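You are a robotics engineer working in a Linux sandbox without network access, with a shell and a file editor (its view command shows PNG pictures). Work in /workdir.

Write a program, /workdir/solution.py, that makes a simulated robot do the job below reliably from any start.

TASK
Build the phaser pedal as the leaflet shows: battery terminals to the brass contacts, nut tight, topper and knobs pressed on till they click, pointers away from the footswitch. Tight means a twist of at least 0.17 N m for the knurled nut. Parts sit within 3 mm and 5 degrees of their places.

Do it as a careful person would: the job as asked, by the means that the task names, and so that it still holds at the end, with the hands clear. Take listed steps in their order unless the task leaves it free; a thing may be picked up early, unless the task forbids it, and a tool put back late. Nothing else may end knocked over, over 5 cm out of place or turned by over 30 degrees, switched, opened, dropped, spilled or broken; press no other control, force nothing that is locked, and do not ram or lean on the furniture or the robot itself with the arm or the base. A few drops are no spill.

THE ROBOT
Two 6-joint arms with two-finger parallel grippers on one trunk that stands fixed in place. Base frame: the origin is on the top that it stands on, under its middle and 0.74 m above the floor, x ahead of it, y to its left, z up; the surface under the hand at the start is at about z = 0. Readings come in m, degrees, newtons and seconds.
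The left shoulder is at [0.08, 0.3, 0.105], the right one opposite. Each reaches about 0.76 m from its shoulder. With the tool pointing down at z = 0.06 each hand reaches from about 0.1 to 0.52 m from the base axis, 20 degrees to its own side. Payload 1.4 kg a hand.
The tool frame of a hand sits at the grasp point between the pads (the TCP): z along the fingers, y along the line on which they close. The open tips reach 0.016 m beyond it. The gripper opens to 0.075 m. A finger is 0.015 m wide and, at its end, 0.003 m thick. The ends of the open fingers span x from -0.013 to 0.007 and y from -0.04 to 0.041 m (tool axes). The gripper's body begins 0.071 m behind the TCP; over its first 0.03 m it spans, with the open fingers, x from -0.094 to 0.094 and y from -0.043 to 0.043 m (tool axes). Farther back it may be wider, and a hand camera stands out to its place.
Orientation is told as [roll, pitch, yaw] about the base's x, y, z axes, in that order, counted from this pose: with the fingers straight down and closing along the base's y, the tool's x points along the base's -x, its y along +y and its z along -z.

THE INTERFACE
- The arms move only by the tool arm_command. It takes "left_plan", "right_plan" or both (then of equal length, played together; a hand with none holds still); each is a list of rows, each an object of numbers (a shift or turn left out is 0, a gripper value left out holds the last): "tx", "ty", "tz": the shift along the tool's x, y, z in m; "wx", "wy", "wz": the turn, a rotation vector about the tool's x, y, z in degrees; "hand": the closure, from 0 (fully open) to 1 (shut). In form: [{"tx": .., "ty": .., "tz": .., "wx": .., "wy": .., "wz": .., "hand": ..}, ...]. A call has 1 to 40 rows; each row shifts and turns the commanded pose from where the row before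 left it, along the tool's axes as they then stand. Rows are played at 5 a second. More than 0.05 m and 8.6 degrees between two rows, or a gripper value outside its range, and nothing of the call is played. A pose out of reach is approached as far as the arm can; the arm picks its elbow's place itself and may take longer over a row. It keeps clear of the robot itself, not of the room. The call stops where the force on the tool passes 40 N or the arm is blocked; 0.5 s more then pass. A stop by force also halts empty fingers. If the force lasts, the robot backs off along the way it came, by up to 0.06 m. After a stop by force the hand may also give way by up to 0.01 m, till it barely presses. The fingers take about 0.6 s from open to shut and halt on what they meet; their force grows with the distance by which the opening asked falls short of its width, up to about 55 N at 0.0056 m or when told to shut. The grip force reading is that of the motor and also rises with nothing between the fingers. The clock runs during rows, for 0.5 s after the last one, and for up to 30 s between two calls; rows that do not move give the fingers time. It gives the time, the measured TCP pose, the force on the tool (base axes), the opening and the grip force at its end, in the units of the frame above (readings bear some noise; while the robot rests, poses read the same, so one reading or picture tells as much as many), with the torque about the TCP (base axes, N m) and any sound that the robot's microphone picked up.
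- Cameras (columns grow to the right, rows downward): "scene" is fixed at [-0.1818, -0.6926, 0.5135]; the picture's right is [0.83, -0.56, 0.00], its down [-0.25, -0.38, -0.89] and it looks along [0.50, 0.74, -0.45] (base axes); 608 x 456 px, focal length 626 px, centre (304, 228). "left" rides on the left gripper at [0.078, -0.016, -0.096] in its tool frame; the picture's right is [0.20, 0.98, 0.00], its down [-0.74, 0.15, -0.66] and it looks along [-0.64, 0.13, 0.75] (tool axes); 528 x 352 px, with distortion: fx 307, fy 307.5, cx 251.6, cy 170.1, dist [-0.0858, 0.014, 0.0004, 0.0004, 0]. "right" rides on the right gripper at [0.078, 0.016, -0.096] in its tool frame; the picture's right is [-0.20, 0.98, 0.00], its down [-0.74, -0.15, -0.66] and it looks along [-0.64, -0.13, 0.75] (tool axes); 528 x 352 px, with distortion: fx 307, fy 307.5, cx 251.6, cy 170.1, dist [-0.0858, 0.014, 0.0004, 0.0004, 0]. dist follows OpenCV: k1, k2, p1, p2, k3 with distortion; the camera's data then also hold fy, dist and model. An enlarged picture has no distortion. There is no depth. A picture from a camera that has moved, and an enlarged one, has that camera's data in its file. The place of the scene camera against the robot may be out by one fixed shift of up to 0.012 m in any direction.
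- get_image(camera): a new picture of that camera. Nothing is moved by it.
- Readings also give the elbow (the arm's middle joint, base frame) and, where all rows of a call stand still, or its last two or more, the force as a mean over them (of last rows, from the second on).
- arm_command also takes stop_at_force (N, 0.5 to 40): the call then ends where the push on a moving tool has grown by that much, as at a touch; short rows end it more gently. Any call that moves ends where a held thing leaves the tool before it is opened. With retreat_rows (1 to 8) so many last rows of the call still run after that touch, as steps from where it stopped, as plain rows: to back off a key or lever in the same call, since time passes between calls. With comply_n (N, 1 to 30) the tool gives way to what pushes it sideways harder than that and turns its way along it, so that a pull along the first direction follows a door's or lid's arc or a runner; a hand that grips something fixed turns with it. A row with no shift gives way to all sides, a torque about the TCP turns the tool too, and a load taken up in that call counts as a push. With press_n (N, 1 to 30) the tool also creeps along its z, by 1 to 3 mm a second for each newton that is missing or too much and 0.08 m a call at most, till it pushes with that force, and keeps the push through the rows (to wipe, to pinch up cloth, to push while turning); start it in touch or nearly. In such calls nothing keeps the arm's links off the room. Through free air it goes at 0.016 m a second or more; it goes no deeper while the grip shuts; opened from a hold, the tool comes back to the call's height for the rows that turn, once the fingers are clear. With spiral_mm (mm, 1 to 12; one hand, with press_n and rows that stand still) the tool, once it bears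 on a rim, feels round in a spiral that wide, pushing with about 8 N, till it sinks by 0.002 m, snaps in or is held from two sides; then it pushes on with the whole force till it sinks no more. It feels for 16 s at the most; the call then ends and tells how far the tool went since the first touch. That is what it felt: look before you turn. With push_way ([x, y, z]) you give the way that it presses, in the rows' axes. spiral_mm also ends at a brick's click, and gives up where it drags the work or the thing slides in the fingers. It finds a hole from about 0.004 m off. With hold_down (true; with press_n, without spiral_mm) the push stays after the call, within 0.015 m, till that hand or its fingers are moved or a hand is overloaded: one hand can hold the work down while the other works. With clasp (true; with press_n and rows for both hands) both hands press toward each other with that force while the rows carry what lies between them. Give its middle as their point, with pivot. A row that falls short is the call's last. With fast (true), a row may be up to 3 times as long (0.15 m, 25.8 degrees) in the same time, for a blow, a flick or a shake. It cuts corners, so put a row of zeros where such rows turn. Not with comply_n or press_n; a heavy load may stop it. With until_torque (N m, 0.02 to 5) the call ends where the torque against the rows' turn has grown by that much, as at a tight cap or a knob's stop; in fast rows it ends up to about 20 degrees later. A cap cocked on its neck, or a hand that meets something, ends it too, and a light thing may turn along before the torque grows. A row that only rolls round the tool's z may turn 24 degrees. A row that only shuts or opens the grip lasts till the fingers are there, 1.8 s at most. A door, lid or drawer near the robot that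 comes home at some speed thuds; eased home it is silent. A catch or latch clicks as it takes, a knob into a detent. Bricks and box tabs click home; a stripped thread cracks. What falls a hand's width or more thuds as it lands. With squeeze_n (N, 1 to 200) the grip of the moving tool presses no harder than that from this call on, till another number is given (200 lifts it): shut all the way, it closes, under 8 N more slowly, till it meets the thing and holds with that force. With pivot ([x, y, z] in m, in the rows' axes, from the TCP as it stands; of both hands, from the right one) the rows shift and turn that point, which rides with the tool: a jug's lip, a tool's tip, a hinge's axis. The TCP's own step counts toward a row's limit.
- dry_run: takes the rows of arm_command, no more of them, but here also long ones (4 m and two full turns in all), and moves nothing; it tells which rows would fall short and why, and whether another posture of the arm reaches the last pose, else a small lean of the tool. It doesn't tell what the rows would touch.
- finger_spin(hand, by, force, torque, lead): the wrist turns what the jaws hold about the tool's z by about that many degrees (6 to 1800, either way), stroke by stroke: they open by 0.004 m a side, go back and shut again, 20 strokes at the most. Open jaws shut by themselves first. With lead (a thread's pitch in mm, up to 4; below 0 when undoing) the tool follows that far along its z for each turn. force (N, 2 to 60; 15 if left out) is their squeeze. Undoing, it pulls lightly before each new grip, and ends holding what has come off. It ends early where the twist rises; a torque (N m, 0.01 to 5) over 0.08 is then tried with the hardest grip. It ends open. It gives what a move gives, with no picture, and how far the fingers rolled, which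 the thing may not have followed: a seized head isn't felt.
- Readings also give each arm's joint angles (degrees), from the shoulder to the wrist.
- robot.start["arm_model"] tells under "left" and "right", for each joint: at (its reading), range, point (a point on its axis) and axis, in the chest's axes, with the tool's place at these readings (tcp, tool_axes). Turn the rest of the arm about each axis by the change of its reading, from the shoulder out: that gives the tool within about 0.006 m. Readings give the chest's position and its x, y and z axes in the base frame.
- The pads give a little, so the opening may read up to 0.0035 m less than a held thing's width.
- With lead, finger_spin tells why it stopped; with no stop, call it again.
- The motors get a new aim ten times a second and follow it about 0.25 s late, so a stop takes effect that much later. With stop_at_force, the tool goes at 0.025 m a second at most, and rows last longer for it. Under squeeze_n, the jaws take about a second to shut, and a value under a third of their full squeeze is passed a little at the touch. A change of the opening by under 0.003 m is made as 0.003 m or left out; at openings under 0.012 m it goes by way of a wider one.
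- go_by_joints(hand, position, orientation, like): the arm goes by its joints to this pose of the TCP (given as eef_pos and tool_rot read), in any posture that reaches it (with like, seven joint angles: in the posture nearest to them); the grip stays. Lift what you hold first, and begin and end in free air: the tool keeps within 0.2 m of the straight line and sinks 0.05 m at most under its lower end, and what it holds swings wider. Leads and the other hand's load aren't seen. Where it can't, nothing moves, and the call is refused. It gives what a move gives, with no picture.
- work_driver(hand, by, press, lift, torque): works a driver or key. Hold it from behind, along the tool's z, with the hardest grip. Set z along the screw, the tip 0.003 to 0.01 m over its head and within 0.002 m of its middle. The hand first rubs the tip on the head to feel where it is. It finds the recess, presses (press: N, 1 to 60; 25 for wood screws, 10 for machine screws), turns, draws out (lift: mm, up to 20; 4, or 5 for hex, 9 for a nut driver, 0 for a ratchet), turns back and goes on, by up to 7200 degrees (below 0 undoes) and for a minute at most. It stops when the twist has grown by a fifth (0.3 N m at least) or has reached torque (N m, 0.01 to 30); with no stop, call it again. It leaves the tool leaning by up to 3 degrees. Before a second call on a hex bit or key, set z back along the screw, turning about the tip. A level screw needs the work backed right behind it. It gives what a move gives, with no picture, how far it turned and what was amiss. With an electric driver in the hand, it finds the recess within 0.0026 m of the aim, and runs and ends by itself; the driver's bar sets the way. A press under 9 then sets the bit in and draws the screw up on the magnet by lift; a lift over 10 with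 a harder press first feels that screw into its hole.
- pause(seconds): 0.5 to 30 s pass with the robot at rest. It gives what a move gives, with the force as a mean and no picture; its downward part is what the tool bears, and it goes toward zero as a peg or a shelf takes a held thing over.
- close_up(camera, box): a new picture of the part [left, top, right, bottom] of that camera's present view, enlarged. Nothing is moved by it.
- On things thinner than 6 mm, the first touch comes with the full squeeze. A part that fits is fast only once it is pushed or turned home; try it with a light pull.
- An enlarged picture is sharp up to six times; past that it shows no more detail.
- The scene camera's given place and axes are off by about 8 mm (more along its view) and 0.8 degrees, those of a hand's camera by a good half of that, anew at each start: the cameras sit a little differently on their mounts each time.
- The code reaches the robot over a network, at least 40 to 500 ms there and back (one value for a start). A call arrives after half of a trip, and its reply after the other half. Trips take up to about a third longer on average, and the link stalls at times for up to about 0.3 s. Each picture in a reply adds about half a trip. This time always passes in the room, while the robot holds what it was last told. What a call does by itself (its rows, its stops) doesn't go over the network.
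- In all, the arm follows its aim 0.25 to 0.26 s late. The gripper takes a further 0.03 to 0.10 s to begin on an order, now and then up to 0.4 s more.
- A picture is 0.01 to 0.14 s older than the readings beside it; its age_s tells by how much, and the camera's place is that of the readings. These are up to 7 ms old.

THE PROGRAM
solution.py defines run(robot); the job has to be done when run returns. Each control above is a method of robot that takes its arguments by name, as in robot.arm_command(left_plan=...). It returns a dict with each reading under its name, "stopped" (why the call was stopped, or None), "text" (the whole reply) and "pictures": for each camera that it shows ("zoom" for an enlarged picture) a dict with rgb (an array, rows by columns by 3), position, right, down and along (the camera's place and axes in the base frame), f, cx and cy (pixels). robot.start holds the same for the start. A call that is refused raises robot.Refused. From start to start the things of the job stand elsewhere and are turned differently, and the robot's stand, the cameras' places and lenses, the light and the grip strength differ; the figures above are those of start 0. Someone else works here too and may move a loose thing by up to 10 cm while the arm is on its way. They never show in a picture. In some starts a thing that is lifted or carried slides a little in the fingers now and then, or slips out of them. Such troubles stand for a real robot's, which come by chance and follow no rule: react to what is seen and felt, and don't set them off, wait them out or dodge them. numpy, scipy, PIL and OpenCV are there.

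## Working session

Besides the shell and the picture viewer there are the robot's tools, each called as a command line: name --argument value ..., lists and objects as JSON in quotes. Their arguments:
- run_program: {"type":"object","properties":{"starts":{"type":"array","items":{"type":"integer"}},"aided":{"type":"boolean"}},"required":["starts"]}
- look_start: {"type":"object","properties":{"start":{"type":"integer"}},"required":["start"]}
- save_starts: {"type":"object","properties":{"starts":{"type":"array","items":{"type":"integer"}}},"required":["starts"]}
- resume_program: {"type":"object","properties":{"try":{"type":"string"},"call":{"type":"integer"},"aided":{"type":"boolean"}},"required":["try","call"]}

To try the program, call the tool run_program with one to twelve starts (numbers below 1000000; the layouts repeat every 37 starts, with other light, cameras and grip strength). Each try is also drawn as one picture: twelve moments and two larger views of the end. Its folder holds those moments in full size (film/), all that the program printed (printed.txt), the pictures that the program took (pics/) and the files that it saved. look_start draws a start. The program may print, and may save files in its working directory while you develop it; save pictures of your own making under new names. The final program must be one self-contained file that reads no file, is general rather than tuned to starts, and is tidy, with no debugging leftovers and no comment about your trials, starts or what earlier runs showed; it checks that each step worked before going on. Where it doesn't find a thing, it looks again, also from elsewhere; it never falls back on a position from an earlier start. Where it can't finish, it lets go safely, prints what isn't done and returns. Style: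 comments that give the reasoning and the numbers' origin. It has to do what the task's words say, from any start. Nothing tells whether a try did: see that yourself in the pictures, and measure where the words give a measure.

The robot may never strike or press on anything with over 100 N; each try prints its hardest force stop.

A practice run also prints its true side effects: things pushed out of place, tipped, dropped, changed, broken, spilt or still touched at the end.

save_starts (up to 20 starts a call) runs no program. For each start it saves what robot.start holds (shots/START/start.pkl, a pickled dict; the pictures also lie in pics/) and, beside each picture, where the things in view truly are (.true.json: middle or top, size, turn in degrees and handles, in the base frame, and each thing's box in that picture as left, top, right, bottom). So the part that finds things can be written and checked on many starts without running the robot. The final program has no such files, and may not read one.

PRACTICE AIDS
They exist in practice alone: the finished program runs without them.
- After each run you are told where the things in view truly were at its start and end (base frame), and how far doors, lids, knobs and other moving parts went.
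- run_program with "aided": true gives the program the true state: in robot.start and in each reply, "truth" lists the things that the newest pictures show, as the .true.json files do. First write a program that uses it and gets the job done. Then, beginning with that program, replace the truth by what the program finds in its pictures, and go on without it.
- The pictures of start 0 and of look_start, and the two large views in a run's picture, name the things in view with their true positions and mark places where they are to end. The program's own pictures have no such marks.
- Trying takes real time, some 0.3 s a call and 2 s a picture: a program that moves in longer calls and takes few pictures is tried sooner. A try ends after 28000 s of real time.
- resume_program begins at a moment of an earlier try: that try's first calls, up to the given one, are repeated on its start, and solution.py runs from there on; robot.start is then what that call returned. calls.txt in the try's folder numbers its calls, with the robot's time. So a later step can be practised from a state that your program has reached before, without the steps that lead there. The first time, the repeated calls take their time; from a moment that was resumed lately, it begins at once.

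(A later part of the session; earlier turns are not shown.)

```bash
cd /workdir; cat src/f_eyes.py
```

```text
from d_parts import *
from e_arm import *


# ---------------------------------------------------------------------------------------------
# Seeing: a shape is slid over a picture till it locks on, then fitted in all six freedoms.
# ---------------------------------------------------------------------------------------------

def pixel_rates(picture, camera, at, points):
    """How these points of a thing move in the picture (N x 2 x 6) with each step of its pose."""
    arms = points @ at[:3, :3].T
    local = apply(inv(camera), arms + at[:3, 3])
    slope = np.stack([camera[:3, k] - local[:, k, None] / local[:, 2:] * camera[:3, 2] for k in (0, 1)], 1)
    slope *= picture.f / local[:, 2, None, None]
    return np.concatenate([slope, np.radians(np.cross(arms[:, None], slope))], 2)


class Sighting:
    """One thing in one picture, expected at a pose with a doubt (6 x 6) as the camera sees it."""

    def __init__(self, picture, shape, expected, doubt, screens):
        self.picture, self.shape, self.screens = picture, shape, screens
        self.camera = picture.camera.pose()
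        self.expected, self.doubt, self.at = expected, doubt + 1e-6 * np.eye(6), expected
        self.rough, self.match, self.length, self.whole = -1.0, 0.0, 0.0, 1.0

    def outline(self, spacing=4.0):
        return Outline(self.picture, self.camera, self.shape, self.at, self.screens, spacing)

    def surprise(self):
        step = gap(self.at, self.expected)
        return step @ np.linalg.solve(self.doubt, step)

    def merit(self):
        return self.match - self.surprise() / 400

    def lock(self, most=40):
        """Tries all likely shifts in the picture, for a few likely changes of size and turn."""
        outline = self.outline(5.0)
        if len(outline.points) < 8:
            return self
        some = slice(None, None, 1 + len(outline.points) // 160)
        pixels, weights, normals = outline.pixels[some], outline.weights[some], outline.normals[some]
        rates = pixel_rates(self.picture, self.camera, self.at, outline.points[some])
        shift = rates.mean(0)
        shift_doubt = shift @ self.doubt @ shift.T
        to_step = self.doubt @ shift.T @ np.linalg.inv(shift_doubt)

        # The ways in which the outline may still change once its shift is given, largest first.
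        values, vectors = np.linalg.eigh(self.doubt - to_step @ shift @ self.doubt)
        root = vectors * np.sqrt(np.maximum(values, 0))
        across = np.einsum("nk,nkj->nj", normals, rates) @ root
        _, sizes, ways = np.linalg.svd(across / np.sqrt(len(across)), full_matrices=False)
        # The edge maps forgive 2 pixels, so changes are tried 3 pixels apart.
        grids = [np.arange(-n, n + 1) * 3 / max(size, 1e-6) for size in sizes[:3] for n in [min(int(0.9 * size), 5)]]
        changes = np.stack(np.meshgrid(*grids), -1).reshape(-1, 3)
        changes = changes[np.argsort((changes ** 2).sum(1))[:most]]

        here = shift @ gap(self.at, self.expected)
        reach = np.clip(np.ceil(3.5 * np.sqrt(np.diag(shift_doubt)) / 2), 2, MARGIN).astype(int)
        shifts = 2.0 * np.stack(np.meshgrid(*[np.arange(-n, n + 1) for n in reach]), -1)
        unlikely = np.einsum("...i,ij,...j", shifts + here, np.linalg.inv(shift_doubt), shifts + here)
        maps = self.picture.edge_maps()
        turns = np.round(np.arctan2(normals[:, 1], normals[:, 0]) / np.pi * 8).astype(int) % 8
        self.length = outline.length(self.picture)
        best, share = -np.inf, min(1.0, 2 * self.length / outline.whole) ** 0.5
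        for change in changes:
            step = root @ ways[:3].T @ change
            corners = np.clip(np.round((pixels + rates @ step - 0.5) / 2), 0, self.picture.size // 2 - 1)
            score = np.zeros(unlikely.shape, np.float32)
            for (u, v), turn, weight in zip(corners.astype(int) + MARGIN - reach, turns, weights / weights.sum()):
                score += np.float32(weight) * maps[turn, v:v + len(score), u:u + score.shape[1]]
            # A tenth more of the outline on edges outweighs a pose that is three deviations off.
            score = score * share - (unlikely + change @ change) / 90
            spot = np.unravel_index(score.argmax(), score.shape)
            if score[spot] > best:
                best, best_step = score[spot], step + to_step @ shifts[spot]
        self.rough, self.at = float(best), nudge(self.at, best_step)
        return self

    def fit(self, spreads=(2.5, 1.5, 1.0)):
        """Draws the outline onto the nearest edges, heeding nearer ones (pixels) each round."""
        picture, firmness = self.picture, np.linalg.inv(self.doubt)
        for spread in spreads:
            outline = self.outline()
            if len(outline.points) < 8:
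                self.match = self.length = 0.0
                return self
            scale = outline.depth / picture.f       # millimetres a pixel
            spread = np.maximum(spread, 0.15 / scale)
            outline.find_edges(picture, int(np.ceil(2.5 * spread.max())))
            # An edge is good to a third of a pixel and a tenth of a millimetre, and errs alike along 5 mm.
            worth = np.minimum(4 * scale / 5, 1) / (0.35 ** 2 + (0.1 / scale) ** 2)
            for _ in range(4):
                miss, weight = outline.match(picture.project(self.camera, apply(self.at, outline.points))[0], spread)
                rates = np.einsum("nk,nkj->nj", outline.normals,
                                  pixel_rates(picture, self.camera, self.at, outline.points))
                self.sureness = rates.T @ (rates * (weight * worth)[:, None])
                pull = rates.T @ (weight * worth * miss) + firmness @ gap(self.expected, self.at)
                self.at = nudge(self.at, np.linalg.solve(self.sureness + firmness, pull))
        self.match = weight.sum() / outline.weights.sum()       # the share of the outline that lies on edges
        self.length, self.whole = outline.length(picture), outline.whole
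        return self


class Thing(Frame):
    """A part of the kit. It rides on nothing, on a hand or on the pedal's base."""

    def __init__(self, belief, name, kind, arm=None, on=None, seat=None):
        super().__init__(belief, None, np.eye(4), np.ones(6))
        self.name, self.kind, self.arm = name, kind, arm
        self.on, self.seat = on, seat       # the part that takes it, and its pose there
        self.found = self.fast = self.done = False      # fast: clicked on or on its thread, not to be lifted again
        self.fallen = False                 # whether it may lie any way up
        self.home = self.last = None        # where it was first seen, and where it was when it was lost
        self.awkward = []                   # the poses from which it could not be fitted, though it stood upright

    def goal(self):
        return self.on.pose() @ self.seat

    def corners(self):
        return apply(self.pose(), self.kind.shape.corners())

    def miss(self):
        """The step from its seat to where it is, in the axes of the part that takes it."""
        return gap(inv(self.on.pose()) @ self.pose(), self.seat)

    def lose(self, fallen=False):
        self.hand_to(None, np.ones(6))
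        self.found, self.fallen, self.last = False, self.fallen or fallen, self.pose()

    def play(self):
        """How far it may have moved unseen: shoved over the table, slid along the fingers, or settled in its seat."""
        if self.parent is None:
            return np.array([5, 5, 0, 0, 0, 4])
        return np.array([1.2, 0.4, 4, 1.5, 4, 1.5] if isinstance(self.parent, Arm) else [1.5, 1.5, 2.5, 4, 4, 4])

    def stand(self, at, spread, turn_spread):
        """Starts afresh, upright at about this place and heading: on its tray, or perhaps on the table."""
        height, height_spread = self.kind.stands
        self.put(None, pose((*at[:2, 3], height), yaw_of(at)), [spread, spread, height_spread, 0.15, 0.15, turn_spread])


CUBE = np.array(list(product(np.linspace(-1, 1, 5), repeat=3)))


def likeness(logs, colour):
    """From 0 to 1, how like a colour these are. The spreads cover colour casts, and shadows in brightness."""
    values = np.stack([logs[..., 0] - logs[..., 1], logs[..., 2] - logs[..., 1], logs[..., 1]], -1)
    off = (values[..., None, :] - np.reshape(colour, (-1, 3))) / (0.13, 0.17, 0.45)
    return np.exp(-0.5 * (off ** 2).sum(-1).min(-1)).astype(np.float32)


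class Eyes:
    """Finds things in the hand cameras' pictures and keeps the belief up to date with them."""

    GOOD_MATCH = 0.58       # a right fit has 0.7 to 0.85 of its outline on edges, a wrong one 0.2 to 0.5

    def __init__(self, belief, arms, things):
        self.belief, self.arms, self.things = belief, arms, things

    def others(self, thing):
        return [other for other in self.things if other.found and other is not thing]

    def far_end(self):
        """How far ahead the table is free. The leaflet stands about 180 mm beyond the base and 100 beyond the parts."""
        return max([thing.home[0, 3] + (55 if thing.on else 160) for thing in self.things if thing.home is not None],
                   default=480)

    def screens(self, thing):
        """All that may hide a thing. The fingers are taken a little larger, as their shape is known less well."""
        return [(gripper_shape(arm.span()), arm.pose(), 0.8) for arm in self.arms] + \
               [(other.kind.shape, other.pose(), 0.15) for other in self.others(thing)]

    def learn(self, frame, camera, sighting, trust=1.0):
        """Hands a fit to the belief. A distance that is told from a size is no better than that size: 0.1 mm."""
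        ray = sighting.at[:3, 3] - sighting.camera[:3, 3]
        flaws = np.diag([0.03, 0.03, 0.03, 0.1, 0.1, 0.1]) ** 2
        flaws[:3, :3] += np.outer(ray, ray) * (0.001 + 0.1 / np.ptp(sighting.shape.corners(), axis=0).max()) ** 2
        firmness = np.linalg.inv(sighting.doubt)
        soften = trust * np.linalg.inv(np.eye(6) + sighting.sureness @ flaws)
        pull = (sighting.sureness + firmness) @ gap(sighting.at, sighting.expected)
        sureness = soften @ sighting.sureness
        seen = inv(sighting.camera) @ nudge(sighting.expected, np.linalg.solve(sureness + firmness, soften @ pull))
        self.belief.learn(frame.rates_from(camera), sureness, lambda: gap(camera.pose() @ seen, frame.pose()))

    def see_fingers(self, arm, picture):
        """The empty fingers show how the camera sits on its hand."""
        sighting = Sighting(picture, gripper_shape(arm.opening), arm.pose(), arm.doubt_from(arm.camera), [])
        if sighting.lock().fit().match > self.GOOD_MATCH:
            self.learn(arm, arm.camera, sighting, trust=0.1)
        trace(f"   fingers {arm.side} {sighting.match:.2f} s{sighting.surprise():.0f} {gap(arm.camera.local, arm.told_mount)}")  #DEV

    def sight(self, picture, thing, moved=(0,) * 6):
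        """Fits a thing where it is believed to be, give or take what it may have moved on its parent.
        None where too little of that place is in view."""
        rates = thing.rates()[:, thing.slot] * moved
        doubt = thing.doubt_from(picture.camera) + rates @ rates.T
        sighting = Sighting(picture, thing.kind.shape, thing.pose(), doubt, self.screens(thing))
        outline = sighting.outline()
        # A small piece will do to follow a thing, but could lock on to something else from farther off.
        vague = np.sqrt(np.trace(doubt[:3, :3])) > 5
        if outline.length(picture) < max(30, (0.4 if vague else 0.08) * outline.whole):
            return None
        if vague:
            sighting.lock()
        return sighting.lock().fit()

    def see(self, picture, thing):
        """Whether the picture shows a thing about where it is believed to be; None where it cannot tell."""
        sighting = self.sight(picture, thing)
        if sighting is None:
            return None
        # Some edges still match when a thing has been shoved or has slid, so a middling fit has to stand a contest.
        # Not so with a part in the other hand, of which the fingers may leave only a strip in view.
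        if sighting.merit() < 0.72 and (thing.parent not in self.arms or thing.parent is picture.camera.parent):
            rival = self.sight(picture, thing, thing.play())
            if rival: trace(f"     rival {thing.name} {sighting.match:.2f} s{sighting.surprise():.0f} -> {rival.match:.2f} s{rival.surprise():.0f} len {rival.length:.0f} d{gap(rival.at, rival.expected)}{' SWITCH' if rival.merit() > max(sighting.merit() + 0.09, self.GOOD_MATCH + 0.04) else ''}")  #DEV
            if rival and rival.merit() > max(sighting.merit() + 0.09, self.GOOD_MATCH + 0.04):
                thing.loosen(thing.play())
                sighting = rival
        if thing.kind.pointer and thing.parent not in self.arms and tilt_of(thing.pose()) < 20:
            sighting = self.follow_pointer(picture, thing, sighting)
        good = bool(sighting.match > self.GOOD_MATCH and sighting.surprise() < 60)
        trace(f"   see {thing.name} {picture.camera.parent.side[0]}{picture.number} {sighting.rough:.2f}/{sighting.match:.2f} s{sighting.surprise():.0f} len {sighting.length:.0f} d{gap(sighting.at, sighting.expected)}{'' if good else ' FAILED'}", picture, sighting)  #DEV
        if good:
            self.learn(thing, picture.camera, sighting)
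            if thing.parent is None and thing.last is None:
                thing.home = thing.pose()       # at first sight, the arm's own errors were not yet known
        return good

    def follow_pointer(self, picture, knob, sighting):
        """A knob that has been nudged round looks the same but for its pointer. Returns the better of two fits."""
        turn, before, play = self.pointer_turn(knob.kind, sighting), knob.local, (0, 0, 0, 0, 0, 8)
        if turn is None or abs(yaw_of(turn)) < 3:
            return sighting
        knob.local = before @ turn
        rival = self.sight(picture, knob, play)
        if rival: trace(f"     pointer {knob.name} {yaw_of(turn):.1f} {sighting.match:.2f} -> {rival.match:.2f} d{gap(rival.at, rival.expected)}{' TURNED' if rival.match > sighting.match + 0.03 else ''}")  #DEV
        # The pointer makes up a tenth of the outline; a finger's shadow may pass for it, but has not its edges.
        if rival and rival.match > sighting.match + 0.03:
            knob.loosen(play)
            return rival
        knob.local = before
        return sighting

    def look(self, arm, *things, round_about=None):
        """Takes a picture, enlarged on some points or else on the first thing, and follows the things in it."""
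        if round_about is None:
            round_about = things[0].corners()
        margin = 6 + 2 * np.sqrt(np.trace(things[0].doubt_from(arm.camera)[:3, :3]))
        picture = arm.picture(arm.box_round(round_about, margin))
        return [self.see(picture, thing) for thing in things]

    def colour_map(self, picture, thing):
        """For every other pixel: where a thing would be that shows there, how like its colour the pixel is,
        and how many such pixels make a millimetre. What is out of reach or behind a hand does not count."""
        kind, camera = thing.kind, picture.camera.pose()
        pixels = np.stack(np.meshgrid(*[np.arange(0, n, 2) for n in picture.size]), -1)
        rays = np.dstack([(pixels - picture.centre) / picture.f, np.ones(pixels.shape[:2])]) @ camera[:3, :3].T
        depth = (kind.stands[0] + kind.mark[2] - camera[2, 3]) / np.minimum(rays[..., 2], -1e-3)
        places = camera[:3, 3] + rays * depth[..., None]
        free = (places[..., 0] > 80) & (places[..., 0] < 480) & (np.abs(places[..., 1]) < 430)
        for shape, at, _ in self.screens(thing)[:len(self.arms)]:
            free[free] = ~shape.hides(apply(inv(at), camera[:3, 3]), apply(inv(at), places[free]), 1.0)
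        scale = picture.f / np.median(depth[free]) / 2 if free.any() else 1.0
        return places, likeness(picture.log[::2, ::2], kind.colour) * free, scale

    def spots(self, thing, places, like, wide):
        """The places, likeliest first, of patches of a thing's colour that are about so many pixels wide."""
        score = cv2.GaussianBlur(like, (0, 0), wide / 4) - 0.7 * cv2.GaussianBlur(like, (0, 0), wide)
        # Round things are quick to try, and a cream knob on its pale tray stands out little.
        for _ in range(6 if thing.kind.period else 25):
            spot = np.unravel_index(score.argmax(), score.shape)
            if score[spot] < 0.07:
                return
            cv2.circle(score, spot[::-1], int(wide), 0, -1)
            if all(norm(other.pose()[:2, 3] - places[spot][:2]) > 12 for other in self.others(thing)):
                yield places[spot]

    @staticmethod
    def colours(sighting, at, points):
        """The picture's logarithms at these points of a thing that lies at this pose."""
        return sample(sighting.picture.log, sighting.picture.project(sighting.camera, apply(at, points))[0])

    def pointer_turn(self, kind, sighting):
        """By how much a knob's pointer is turned from its fitted pose; None where no such pointer shows."""
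        points = np.stack([ring(0, 0, 17, radius, 120) for radius in (2.5, 3.5, 4.5, 5.5)])
        light = self.colours(sighting, sighting.at, points)[..., 1].mean(0)
        contrast = kind.pointer * (light - np.median(light))
        if contrast.max() < 0.2 or contrast.max() < -1.5 * contrast.min():
            return None
        weights = np.maximum(contrast - contrast.max() / 2, 0)
        return pose(yaw=np.degrees(np.angle(weights @ np.exp(2j * np.pi * np.arange(120) / 120))))

    def dark_turn(self, kind, sighting):
        """The half turn of a box-like part that puts its dark places where the picture has them; None where the
        faces in view leave that open. Each is set against a place 10 mm along its face, in the same light."""
        corners, eye = kind.shape.corners(), sighting.camera[:3, 3]
        middle, size = corners.mean(0), np.ptp(corners, axis=0)
        points = np.vstack([kind.dark, kind.dark - 10 * np.sign(kind.dark) * (size == size.max())])
        turns = [pose(middle) @ np.diag([x, y, x * y, 1]) @ pose(-middle) for x in (1, -1) for y in (1, -1)]
        scores = []
        for turn in turns:
            at = sighting.at @ turn
            places = apply(at, points)
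            shown = sighting.picture.inside(sighting.picture.project(sighting.camera, places)[0])
            # A face that is seen at a glancing angle tells nothing.
            shown &= ~kind.shape.hides(apply(inv(at), eye), apply(inv(at), places + 3 * unit(eye - places)), 0.5)
            for shape, other, _ in sighting.screens:
                shown &= ~shape.hides(apply(inv(other), eye), apply(inv(other), places), 2.0)
            dark, plain = np.median(self.colours(sighting, at, points[:, None] + CUBE * 1.5)[..., 0], 1).reshape(2, -1)
            trace(f"       d {dark - plain} {shown.astype(int)}", level=4)  #DEV
            scores.append(np.where(dark < plain - 0.3, 1, -1)[shown.reshape(2, -1).all(0)].sum())
        trace(f"       dark {np.array(scores)}", level=3)  #DEV
        return turns[np.argmax(scores)] if max(scores) > max(sorted(scores)[-2], -1) else None

    def identify(self, kind, sighting, share):
        """Whether a fitted thing has its colour over some share, and its marks; these turn the fit the right way."""
        patch = self.colours(sighting, sighting.at, kind.mark + CUBE * kind.patch / 3)
        like = likeness(patch, kind.colour)
        trace(f"       colour {np.quantile(like, [0.75, 0.85, 0.95])} {np.median(patch[np.argsort(-like)[:20]] @ np.array([[1, 0, 0], [-1, -1, 1], [0, 1, 0]]), 0)}", level=3)  #DEV
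        turn = np.eye(4)
        if kind.dark:
            turn = self.dark_turn(kind, sighting)
        elif kind.pointer and sighting.at[:3, 2] @ unit(sighting.camera[:3, 3] - sighting.at[:3, 3]) > 0.3:
            turn = self.pointer_turn(kind, sighting)
        if turn is None or np.quantile(like, 1 - share) < 0.25:
            return False
        if not np.allclose(turn, np.eye(4)):
            sighting.at = sighting.expected = sighting.at @ turn
            sighting.fit()
        return True

    def guesses(self, picture, thing):
        """Fits of a thing, standing upright and turned any way, at the spots of its colour; the best first."""
        kind, screens, fits = thing.kind, self.screens(thing), []
        places, like, scale = self.colour_map(picture, thing)
        for place in self.spots(thing, places, like, kind.patch * scale):
            tries = []
            for turn in np.arange(0, kind.period, 12) if kind.period else [0]:
                at = pose(place, turn) @ pose(-np.array(kind.mark))
                thing.stand(at, kind.patch / 3, 4)
                doubt = thing.doubt_from(picture.camera)
                tries.append(Sighting(picture, kind.shape, thing.pose(), doubt, screens).lock(most=9))
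            # A part that is nearly alike when turned gives several peaks; each of them gets a fit.
            rough = np.array([sighting.rough for sighting in tries])
            fits += [tries[k] for k in np.nonzero(rough >= np.maximum(np.roll(rough, 1), np.roll(rough, -1)))[0]]
        good = []
        for sighting in sorted(fits, key=lambda s: -s.rough)[:7 if kind.period else 12]:
            sighting.lock().fit()
            known = self.identify(kind, sighting, 0.15)
            trace(f"     try {thing.name} {sighting.rough:.2f}/{sighting.match:.2f} {sighting.length / sighting.whole:.2f} {known} {sighting.at[:3, 3]} {yaw_of(sighting.at):.0f}", level=2)  #DEV
            if (known and sighting.match > self.GOOD_MATCH and sighting.length > 0.7 * sighting.whole
                    and tilt_of(sighting.at) < 20):
                good.append(sighting)
        return sorted(good, key=lambda s: -s.match - s.rough)

    def search(self, arm, picture, thing):
        """Looks for a thing anywhere in a picture. What seems to be it is made sure of in an enlargement."""
        thing.found, tried = False, []
        if thing.fallen:
            return self.search_fallen(arm, picture, thing)
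        for guess in self.guesses(picture, thing):
            if len(tried) > 1 or any(norm(guess.at[:2, 3] - place) < 15 for place in tried):
                continue
            tried.append(guess.at[:2, 3])
            near = arm.picture(arm.box_round(apply(guess.at, thing.kind.shape.corners()), 12))
            for best in self.guesses(near, thing)[:1]:
                if best.match > self.GOOD_MATCH + 0.05 and best.rough > 0.25:
                    best.at = best.at @ pose(yaw=wrap(yaw_of(best.at), thing.kind.period or 360) - yaw_of(best.at))
                    thing.stand(best.at, 50, 10)
                    best.expected, best.doubt = thing.pose(), thing.doubt_from(arm.camera)
                    self.learn(thing, arm.camera, best.fit((1.5, 1.0)))
                    trace(f"   found {thing.name} {arm.side[0]}{near.number} {best.rough:.2f}/{best.match:.2f} at {thing.pose()[:3, 3]} {yaw_of(thing.pose()):.1f}", near, best)  #DEV
                    thing.found = True
                    thing.home = thing.pose() if thing.home is None else thing.home
                    return True
        return False

    def floors(self, eye, ray):
        """The heights of what a thing seen along this ray may lie on: table, tray or base plate, or the shell's top."""
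        heights = [5.0]
        for other in self.things:
            if other.found and other.kind is SHELL:
                top = other.pose()[2, 3] + SHELL_HEIGHT
                x, y, _ = apply(inv(other.pose()), eye + ray * (top + 8 - eye[2]) / ray[2])
                heights += [top] * bool(abs(x) < 80 and abs(y) < 37)
        return heights

    def fallen_guesses(self, picture, thing, place):
        """Fits of a thing that lies any way up on the line of sight to a place; the best first."""
        kind, screens, eye = thing.kind, self.screens(thing), picture.camera.pose()[:3, 3]
        points, ray = np.vstack(kind.shape.solids), place - eye
        tries = []
        for floor, tilt, spin, turn in product(self.floors(eye, ray), kind.tilts, range(0, 360, 45), range(0, 360, 15)):
            # It may lean any way on something, but it lies on one of its four sides. Many ways look alike.
            if ((spin % 90 and tilt > 30) or (spin and (tilt % 180 == 0 or kind.period < 360))
                    or (turn and tilt % 180 == 0 and not kind.period)):
                continue
            at = pose(yaw=turn, pitch=tilt) @ pose(yaw=spin) @ pose(-np.array(kind.mark))
            at[:3, 3] += eye + ray * (floor - apply(at, points)[:, 2].min() - eye[2]) / ray[2]
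            doubt = np.diag(np.square([kind.patch / 3, kind.patch / 3, 3 + kind.patch / 8, 8, 8, 6]))
            tries.append(Sighting(picture, kind.shape, at, doubt, screens).lock(most=3))
        good = []
        # Seen edge-on, a part has a short outline, which matches by chance more easily.
        for sighting in sorted(tries, key=lambda s: -s.rough * s.length ** 0.5)[:25]:
            sighting.expected = sighting.at
            sighting.lock().fit((4.0, 2.5, 1.5, 1.0))
            # A fit that has wandered off the line of sight, or into the shell, has caught on some other edge.
            middle = apply(sighting.at, kind.shape.corners()).mean(0)
            astray = norm(np.cross(middle - eye, unit(ray))) > kind.patch
            astray |= any(shape.shades(at, [middle], 3, 1) for shape, at, _ in screens if shape is SHELL.shape)
            known = not astray and tilt_of(sighting.at) < max(kind.tilts) + 25 and self.identify(kind, sighting, 0.06)
            trace(f"     fallen {thing.name} {sighting.rough:.2f}/{sighting.match:.2f} {sighting.length:.0f} {sighting.length / sighting.whole:.2f} {known} {sighting.at[:3, 3]} t{tilt_of(sighting.at):.0f} y{yaw_of(sighting.at):.0f}", level=2)  #DEV
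            if known and sighting.match > self.GOOD_MATCH + 0.08 and sighting.length > 0.5 * sighting.whole:
                good.append(sighting)
        # The two ends of a round part on its side look nearly alike; the way it was last left tips the scale.
        lay = np.zeros(2) if thing.last is None else thing.last[:2, 2]
        return sorted(good, key=lambda s: (0.5 - s.match - 0.04 * lay @ s.at[:2, 2]) * s.length)

    def blobs(self, picture, thing, reach):
        """The middles of the patches of a thing's colour, whatever their shape.
        The nearest to where it fell and the plainest take turns."""
        places, like, scale = self.colour_map(picture, thing)
        blobs, wide = [], min(thing.kind.patch, 20) * scale
        like[places[..., 0] > self.far_end()] = 0
        if not thing.kind.period:
            # Table and trays have nearly the cream knob's colour, but no edges that run every way (0.01 to 0.04 here).
            busy = cv2.cornerMinEigenVal(picture.log[::2, ::2, 1].copy(), int(1.3 * wide) | 1)
            like *= busy / (busy + 0.005)
        for place in self.spots(thing, places, like, wide):
            for _ in range(4):
                weights = like ** 2 * (np.linalg.norm(places - place, axis=2) < 1.2 * reach)
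                place = np.tensordot(weights, places, 2) / (weights.sum() + 1e-9)
            if all(norm(place - other) > reach / 2 for other in blobs):
                blobs.append(place)
        if thing.last is None:
            return blobs
        # What falls on a tray bounces a few centimetres, and someone may move it by ten.
        ways = [norm(place[:2] - thing.last[:2, 3]) for place in blobs]
        near = [k for k in np.argsort(ways) if ways[k] < 250]
        return [blobs[k] for k in dict.fromkeys(np.ravel([near, sorted(near)], "F"))]

    def search_fallen(self, arm, picture, thing):
        """Looks closely at the likeliest patches for a thing that may lie any way up."""
        reach = np.ptp(thing.kind.shape.corners(), axis=0).max() / 2
        for place in self.blobs(picture, thing, reach)[:3 if thing.kind.period else 6]:
            near = arm.picture(arm.box_round(place[None], reach + 18))
            for best in self.fallen_guesses(near, thing, place)[:1]:
                thing.put(None, best.at, [50, 50, 10, 10, 10, 10])
                best.expected, best.doubt = thing.pose(), thing.doubt_from(arm.camera)
                self.learn(thing, arm.camera, best.fit((1.5, 1.0)))
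                trace(f"   found fallen {thing.name} {arm.side[0]}{near.number} {best.rough:.2f}/{best.match:.2f} at {thing.pose()[:3, 3]} t{tilt_of(thing.pose()):.0f} y{yaw_of(thing.pose()):.1f}", near, best)  #DEV
                thing.found = True
                return True
        return False
```

```bash
cd /workdir; cat tmp/ed.py tmp/j7.py; cat src/b_edges.py; ls runs | tail -30
```

```text
def sub(s,a,b,n=1):
    assert s.count(a)>=1,a
    return s.replace(a,b) if n==0 else s.replace(a,b,n)
def between(s,a,b,new):
    i=s.index(a);j=s.index(b,i);return s[:i]+new+s[j:]
class F:
    def __init__(s,n):
        import glob;s.p=glob.glob(f'/workdir/src/{n}_*.py')[0];s.s=open(s.p).read()
    def sub(s,a,b,n=1): s.s=sub(s.s,a,b,n);return s
    def between(s,a,b,new): s.s=between(s.s,a,b,new);return s
    def save(s): open(s.p,'w').write(s.s)
from lib import *
from collections import Counter
S=load();S.DEV['level']=0
d,st,log=runlog('052_start317')
class R: start=st
for thr in (0,45,55,65,75):
    B=S.Belief();out={}
    for side in ('right','left'):
        a=S.Arm(R,B,side)
        w=S.apply(S.inv(a.home),a.points[5]+a.axes[5]*((a.points[4]-a.points[5])@a.axes[5]))
        old=a.reaches
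        a.reaches=lambda *ts: old(*ts) and all(S.norm(S.apply(t,w)[:2]-a.points[0,:2])>thr for t in ts)
        C=Counter();msgs=[]
        S.trace=lambda m,*x,**k: msgs.append(m)
        for x in (160,190,215,240,265,290,310):
            for y in (-90,-66,-45,-25,-10,20):
                msgs.clear();t=S.Job.post_for(a,np.array([x,y,41.5]))
                C[' '.join(msgs[0].split()[1:4]) if msgs else 'NONE']+=1
        print(thr,side,dict(C))
print(w)
from a_geom import *


# ---------------------------------------------------------------------------------------------
# Pictures, and fitting shapes to their edges.
# ---------------------------------------------------------------------------------------------

MARGIN = 70     # the farthest shift of an outline in a search, in half pixels


class Picture:
    """A picture without distortion, and the frame of the camera that took it."""

    def __init__(self, data, camera):
        self.camera = camera
        self.rgb = np.ascontiguousarray(data["rgb"])
        self.f, self.centre = float(data["f"]), np.array([data["cx"], data["cy"]]) - 0.5
        self.size = np.array(self.rgb.shape[1::-1])
        # In logarithms an edge is as strong in a shadow as in the light; the offset calms the grain.
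        self.log = np.log(cv2.GaussianBlur(self.rgb.astype(np.float32), (0, 0), 0.8) + 24.0)
        # But the lens blurs the light itself: only there does an edge stay in its place.
        self.light = cv2.GaussianBlur((self.rgb.astype(np.float32) / 255) ** 1.8, (0, 0), 0.8)
        self._maps = None
        self.number = data.get("number", 0)     #DEV

    def project(self, camera, points):
        local = apply(inv(camera), points)
        depth = np.maximum(local[..., 2], 1e-3)
        return self.centre + self.f * local[..., :2] / depth[..., None], depth

    def inside(self, pixels, margin=3):
        return np.all((pixels >= margin) & (pixels <= self.size - 1 - margin), axis=-1)

    def edge_maps(self):
        """At half size, for each of eight directions: how surely such an edge is near, less the clutter there."""
        if self._maps is None:
            gx, gy = cv2.Sobel(self.log, -1, 1, 0) / 8, cv2.Sobel(self.log, -1, 0, 1) / 8
            maps = []
            for angle in np.arange(8) * np.pi / 8:
                cos, sin = np.float32(np.cos(angle)), np.float32(np.sin(angle))
                slope = np.linalg.norm(cos * gx + sin * gy, axis=2) - np.linalg.norm(cos * gy - sin * gx, axis=2)
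                slope = np.maximum(slope, 0) ** 2
                near = cv2.GaussianBlur(cv2.dilate(slope / (slope + 0.03 ** 2), np.ones((3, 3))), (0, 0), 1.2)
                maps.append(cv2.resize(near, tuple(self.size // 2), interpolation=cv2.INTER_AREA))
            maps = np.array(maps)
            self._maps = np.pad(maps - 0.7 * maps.mean(0), ((0, 0), (MARGIN, MARGIN), (MARGIN, MARGIN)))
        return self._maps


def sample(image, pixels):
    """The image's values at pixel positions of any leading shape."""
    flat = pixels.reshape(-1, 2).astype(np.float32)
    count, width = len(flat), 1024
    grid = np.zeros((-(-max(count, 1) // width) * width, 2), np.float32)
    grid[:count] = flat
    values = cv2.remap(image, grid.reshape(-1, width, 2), None, cv2.INTER_LINEAR, borderMode=cv2.BORDER_REPLICATE)
    return values.reshape((-1,) + image.shape[2:])[:count].reshape(pixels.shape[:-1] + image.shape[2:])


class Outline:
    """Points a few pixels apart on the edges of one thing that a picture should show."""

    def __init__(self, picture, camera, shape, at, screens, spacing=4.0):
        eye = apply(inv(at), camera[:3, 3])
        starts, ends, weights = shape.segments(eye)
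        a, depth_a = picture.project(camera, apply(at, starts))
        b, depth_b = picture.project(camera, apply(at, ends))
        length = np.linalg.norm(b - a, axis=1) * (np.minimum(depth_a, depth_b) > 20) * (weights > 0)
        count = np.minimum(np.ceil(length / spacing), 300).astype(int)
        index = np.repeat(np.arange(len(count)), count)
        part = (np.arange(count.sum()) - np.repeat(np.cumsum(count) - count, count) + 0.5) / count[index]
        points = starts[index] + part[:, None] * (ends - starts)[index]
        world = apply(at, points)
        pixels, depth = picture.project(camera, world)
        keep = ~shape.hides(eye, points)
        weights = (weights * np.minimum(length / np.maximum(count, 1) / spacing, 1))[index]
        self.spacing = spacing
        self.whole = max(spacing * (weights * depth)[keep].sum() / picture.f, 1.0)      # mm, were nothing in the way
        keep &= picture.inside(pixels)
        for other, other_at, grow in screens:
            back = inv(other_at)
            keep[keep] = ~other.hides(apply(back, camera[:3, 3]), apply(back, world[keep]), grow)
        self.index, self.part = index[keep], part[keep]     #DEV
        self.points, self.pixels, self.depth, self.weights = points[keep], pixels[keep], depth[keep], weights[keep]
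        along = (b - a)[index[keep]] / length[index[keep], None]
        self.normals = np.c_[-along[:, 1], along[:, 0]]

    def length(self, picture):
        """How much of it is in view, in millimetres."""
        return self.spacing * (self.weights * self.depth).sum() / picture.f

    def profiles(self, picture, reach):
        """The edge strength across each point, in pixel steps from -reach to reach."""
        steps = np.arange(-reach - 1, reach + 2)
        across = self.pixels[:, None] + steps[None, :, None] * self.normals[:, None]
        along = np.c_[self.normals[:, 1], -self.normals[:, 0]][:, None] * 1.5
        before, here, after = (sample(picture.log, across + k * along) for k in (-1, 0, 1))
        mean = (before + here + after) / 3
        slope = np.linalg.norm(mean[:, 2:] - mean[:, :-2], axis=2) / 2
        # An edge that runs across the expected one does not count.
        askew = np.linalg.norm(after - before, axis=2)[:, 1:-1] / 3
        return np.maximum(slope - askew, 0) * picture.inside(across[:, 1:-1], 1)

    def find_edges(self, picture, reach, most=4):
        """Notes, for each point, where the strongest edges across it lie and how much they are trusted."""
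        strength = self.profiles(picture, reach + 1)
        left, mid, right = strength[:, :-2], strength[:, 1:-1], strength[:, 2:]
        peaks = np.where((mid >= left) & (mid > right), mid, 0)
        best = np.argsort(-peaks, axis=1)[:, :most]
        peaks = np.take_along_axis(peaks, best, 1)
        # Each edge is placed at the middle of the steepest part of the light's slope there.
        steps = (best - reach)[..., None] + np.arange(-2.5, 2.6, 0.5)
        light = sample(picture.light, self.pixels[:, None, None] + steps[..., None] * self.normals[:, None, None])
        slope = np.linalg.norm(light[:, :, 2:] - light[:, :, :-2], axis=-1)
        steep = np.maximum(slope - 0.7 * slope[..., 1:-1].max(-1, keepdims=True), 0) + 1e-9
        self.found = (self.pixels * self.normals).sum(1)[:, None] + (steep * steps[..., 1:-1]).sum(-1) / steep.sum(-1)
        # Grain makes slopes of about 0.01 a pixel; from 0.04 on an edge is surely one.
        self.trust = peaks ** 2 / (peaks ** 2 + 0.03 ** 2)

    def match(self, pixels, spread):
        """The distance from each point to its likeliest edge, and the weight of that match."""
        miss = self.found - (pixels * self.normals).sum(1)[:, None]
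        belief = self.trust * np.exp(-0.5 * (miss / np.reshape(spread, (-1, 1))) ** 2)
        total = belief.sum(1)
        return (belief * miss).sum(1) / (total + 1e-12), self.weights * total / (total + 0.15)
045_start57
046_start57
047_start57
048_start65
049_start65
050_start65
051_start26
051_start300
051_start301
051_start302
051_start303
051_start304
051_start305
051_start306
051_start307
051_start308
051_start309
051_start310
052_start311
052_start312
052_start313
052_start314
052_start315
052_start316
052_start317
052_start318
052_start319
052_start320
052_start321
052_start322
```

```bash
cd /workdir; ls runs/052_start314 | head -20; ls runs/052_start314/pics | head -5;  ls runs/052_start314/film; grep -n "knob" runs/052_start314/trace.txt | tail -70 | cut -c1-170
```

```text
calls.txt
ck100.pkl
ck105.pkl
ck133.pkl
ck138.pkl
ck166.pkl
ck171.pkl
ck217.pkl
ck222.pkl
ck252.pkl
ck347.pkl
ck384.pkl
ck391.pkl
ck422.pkl
ck429.pkl
ck461.pkl
ck468.pkl
ck501.pkl
ck507.pkl
ck67.pkl
000_left.json
000_left.png
000_right.json
000_right.png
000_scene.json
00_0s.png
01_26s.png
02_67s.png
03_87s.png
04_110s.png
05_155s.png
06_196s.png
07_275s.png
08_343s.png
09_427s.png
10_586s.png
11_628s.png
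679:436 544.8   pick red knob: miss [ -0.58   0.5  -23.01] F 0.5
680:438 546.7    see red knob r197 0.51/0.80 s2 len 145 d[-0.38  0.5   0.13 -0.02  0.11 -0.06]
681:438 546.7   pick red knob: miss [-1.37  0.29 -0.42] F 1.9
683:439 548.7   gripped red knob: opening 14.8
684:440 548.7    see red knob r198 0.52/0.81 s1 len 98 d[-0.18 -0.23  0.23  0.02  0.54 -0.23]
685:440 548.7   held red knob: [ 0.58 -0.36 -0.91  0.07  0.26  0.03]
688:443 553.3    see red knob r199 0.49/0.78 s0 len 99 d[-0.12  0.11  0.26  0.05 -0.03 -0.3 ]
690:444 553.3    see red knob l200 0.50/0.84 s1 len 67 d[-0.04 -0.14 -0.28  0.1  -0.1  -0.35]
691:444 553.3   watch red knob: miss [ 0.77  0.13 38.81  0.37 -0.07 -0.8 ] doubt [0.82 0.81 0.21 0.37 0.29 0.91]
693:446 555.8    see red knob r201 0.51/0.76 s0 len 99 d[-0.07  0.07  0.17 -0.    0.01 -0.06]
695:447 555.8    see red knob l202 0.48/0.84 s1 len 68 d[-0.01 -0.04 -0.25  0.01 -0.09 -0.16]
696:447 555.8   watch red knob: miss [-0.7  -2.97 22.44 -0.33  0.19 -0.38] doubt [0.81 0.8  0.2  0.32 0.24 0.84]
698:449 558.2    see red knob r203 0.50/0.78 s1 len 98 d[-0.08  0.06  0.16  0.02  0.03  0.01]
700:450 558.2    see red knob l204 0.48/0.82 s1 len 68 d[-0.   -0.01 -0.19  0.04 -0.06 -0.09]
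701:450 558.2   watch red knob: miss [-0.16 -2.83 15.09 -0.42  0.18  0.01] doubt [0.81 0.79 0.19 0.28 0.22 0.8 ]
703:452 560.7    see red knob r205 0.51/0.78 s1 len 98 d[-0.06  0.03  0.12 -0.    0.01  0.06]
705:453 560.7    see red knob l206 0.49/0.81 s0 len 68 d[-0.04 -0.01 -0.05  0.06 -0.05 -0.01]
706:453 560.7   watch red knob: miss [ 0.47 -1.71 14.81 -0.17  0.12 -0.02] doubt [0.81 0.79 0.18 0.26 0.2  0.76]
708:455 563.2    see red knob r207 0.50/0.77 s0 len 97 d[-0.06  0.03  0.11  0.    0.02  0.01]
710:456 563.2    see red knob l208 0.47/0.80 s1 len 68 d[-0.1  -0.03 -0.09  0.05 -0.1  -0.11]
711:456 563.2   watch red knob: miss [-0.18 -0.75 13.9  -0.26  0.07 -0.  ] doubt [0.8  0.79 0.18 0.24 0.19 0.74]
712:457 566.5   lowered red knob to 5.9: [-1.22 -0.58  4.33 -0.06 -0.04  0.01] F 0.2
713:458 568.1   lowered red knob to 1.0: [-0.2  -1.08  1.11 -0.06 -0.04 -0.18] F 2.1
715:460 569.7    see red knob r209 0.51/0.78 s0 len 97 d[-0.05 -0.01  0.02 -0.04  0.14  0.01]
717:461 569.7    see red knob l210 0.46/0.81 s1 len 58 d[-0.19  0.01  0.23  0.05 -0.22 -0.37]
718:461 569.7   watch red knob: miss [-0.97 -1.15  1.   -0.29 -0.26 -0.34] doubt [0.97 0.95 0.22 0.42 0.33 0.98]
719:461 569.7 CHECKPOINT in red knob at call 461
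724:467 578.4    see red knob r211 0.52/0.80 s10 len 148 d[-0.18  1.37  3.2   0.57  0.38  1.05]
726:468 578.4    see red knob l212 0.52/0.81 s1 len 95 d[-0.12  0.11  0.37 -0.08 -0.21 -0.24]
727:468 578.4   watch red knob: miss [-0.41 -0.72  0.08  0.   -0.05  0.81] doubt [1.11 1.1  0.22 0.35 0.34 1.12]
728:468 578.4  done red knob [-0.41 -0.72  0.08  0.   -0.05  0.81]
729:468 578.4 CHECKPOINT done red knob at call 468
731:469 578.4   grip cream knob 0 0 14 hold 0
734:472 582.5    see cream knob r213 0.48/0.81 s1 len 150 d[-0.53  0.36  0.25  0.16  0.04  0.23]
735:473 582.5    see cream knob r214 0.49/0.76 s3 len 151 d[-0.01  0.06  0.36 -0.07  0.24 -0.25]
736:473 582.5   pick cream knob: miss [  1.31   1.61 -74.07] F 0.1
737:475 585.7    see cream knob r215 0.48/0.77 s2 len 146 d[-0.56  0.53  0.51 -0.07  0.13 -0.06]
738:475 585.7   pick cream knob: miss [  1.52   0.67 -18.86] F -0.7
739:477 587.6    see cream knob r216 0.51/0.79 s1 len 144 d[-0.06 -0.07 -0.32 -0.02  0.13 -0.13]
740:477 587.6   pick cream knob: miss [2.33 0.72 0.84] F 1.0
741:479 589.5    see cream knob r217 0.50/0.80 s1 len 144 d[-0.16 -0.19 -0.09 -0.02  0.1  -0.09]
742:479 589.5   pick cream knob: miss [1.67 1.27 1.23] F -1.4
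743:481 591.4    see cream knob r218 0.44/0.79 s3 len 145 d[ 0.07  0.63 -0.01 -0.01  0.04 -0.02]
744:481 591.4   pick cream knob: miss [-1.06 -0.11  0.28] F 0.1
746:482 593.3   gripped cream knob: opening 14.8
747:483 593.3    see cream knob r219 0.50/0.78 s1 len 98 d[-0.47  0.1  -0.07 -0.01  0.24 -0.21]
748:483 593.3   held cream knob: [ 0.93 -0.34 -0.04  0.06  0.18 -0.02]
751:486 597.7    see cream knob r220 0.48/0.77 s0 len 100 d[-0.12  0.1   0.23  0.05 -0.01 -0.23]
753:487 597.7    see cream knob l221 0.45/0.81 s8 len 71 d[ 0.58  0.06 -1.2  -0.2   0.16 -0.08]
754:487 597.7   watch cream knob: miss [ 3.4   2.38 37.83  0.69 -0.04 -0.44] doubt [1.08 1.17 0.22 0.36 0.29 1.07]
756:489 600.2    see cream knob r222 0.53/0.77 s1 len 98 d[-0.18  0.11  0.32  0.03  0.04 -0.02]
758:490 600.2    see cream knob l223 0.52/0.80 s0 len 70 d[-0.03  0.07 -0.09 -0.07  0.02 -0.06]
759:490 600.2   watch cream knob: miss [ 0.49 -0.76 24.82 -0.15  0.2  -0.4 ] doubt [1.07 1.15 0.2  0.3  0.24 1.  ]
761:492 602.7    see cream knob r224 0.50/0.76 s1 len 98 d[-0.12  0.08  0.21  0.03  0.03  0.  ]
763:493 602.7    see cream knob l225 0.48/0.81 s0 len 69 d[-0.05  0.01 -0.1  -0.04 -0.01 -0.07]
764:493 602.7   watch cream knob: miss [ 0.96  0.88 19.02 -0.06  0.03 -0.19] doubt [1.07 1.15 0.19 0.26 0.21 0.97]
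766:495 605.1    see cream knob r226 0.52/0.79 s1 len 98 d[-0.1   0.07  0.19  0.03  0.01 -0.  ]
768:496 605.1    see cream knob l227 0.49/0.77 s0 len 70 d[-0.08  0.04  0.01 -0.04 -0.   -0.07]
769:496 605.1   watch cream knob: miss [ 0.5   0.33 15.26  0.01  0.09 -0.24] doubt [1.06 1.15 0.19 0.24 0.2  0.94]
770:497 608.4   lowered cream knob to 5.9: [-0.6   1.02  9.6   0.61 -0.17 -0.03] F 4.3
771:498 610.2   lowered cream knob to 1.0: [-0.95  0.09  1.13  0.3  -0.08 -0.13] F 1.9
773:500 611.8    see cream knob r228 0.52/0.81 s0 len 99 d[-0.12  0.07  0.23  0.11  0.03  0.1 ]
775:501 611.8    see cream knob l229 0.52/0.81 s0 len 70 d[-0.13  0.09  0.23 -0.09 -0.   -0.16]
776:501 611.8   watch cream knob: miss [-0.9   0.2   1.    0.15 -0.17 -0.1 ] doubt [1.19 1.27 0.22 0.39 0.33 1.11]
777:501 611.8 CHECKPOINT in cream knob at call 501
781:506 619.2    see cream knob r230 0.50/0.77 s6 len 148 d[-0.67  0.51  2.55  0.52 -0.18  0.68]
783:507 619.2    see cream knob l231 0.53/0.81 s1 len 115 d[-0.28  0.29  0.41 -0.03 -0.01 -0.05]
784:507 619.2   watch cream knob: miss [-0.5  -0.33  0.23  0.32 -0.21  0.57] doubt [1.29 1.39 0.22 0.33 0.34 1.25]
785:507 619.2  done cream knob [-0.5  -0.33  0.23  0.32 -0.21  0.57]
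786:507 619.2 CHECKPOINT done cream knob at call 507
```

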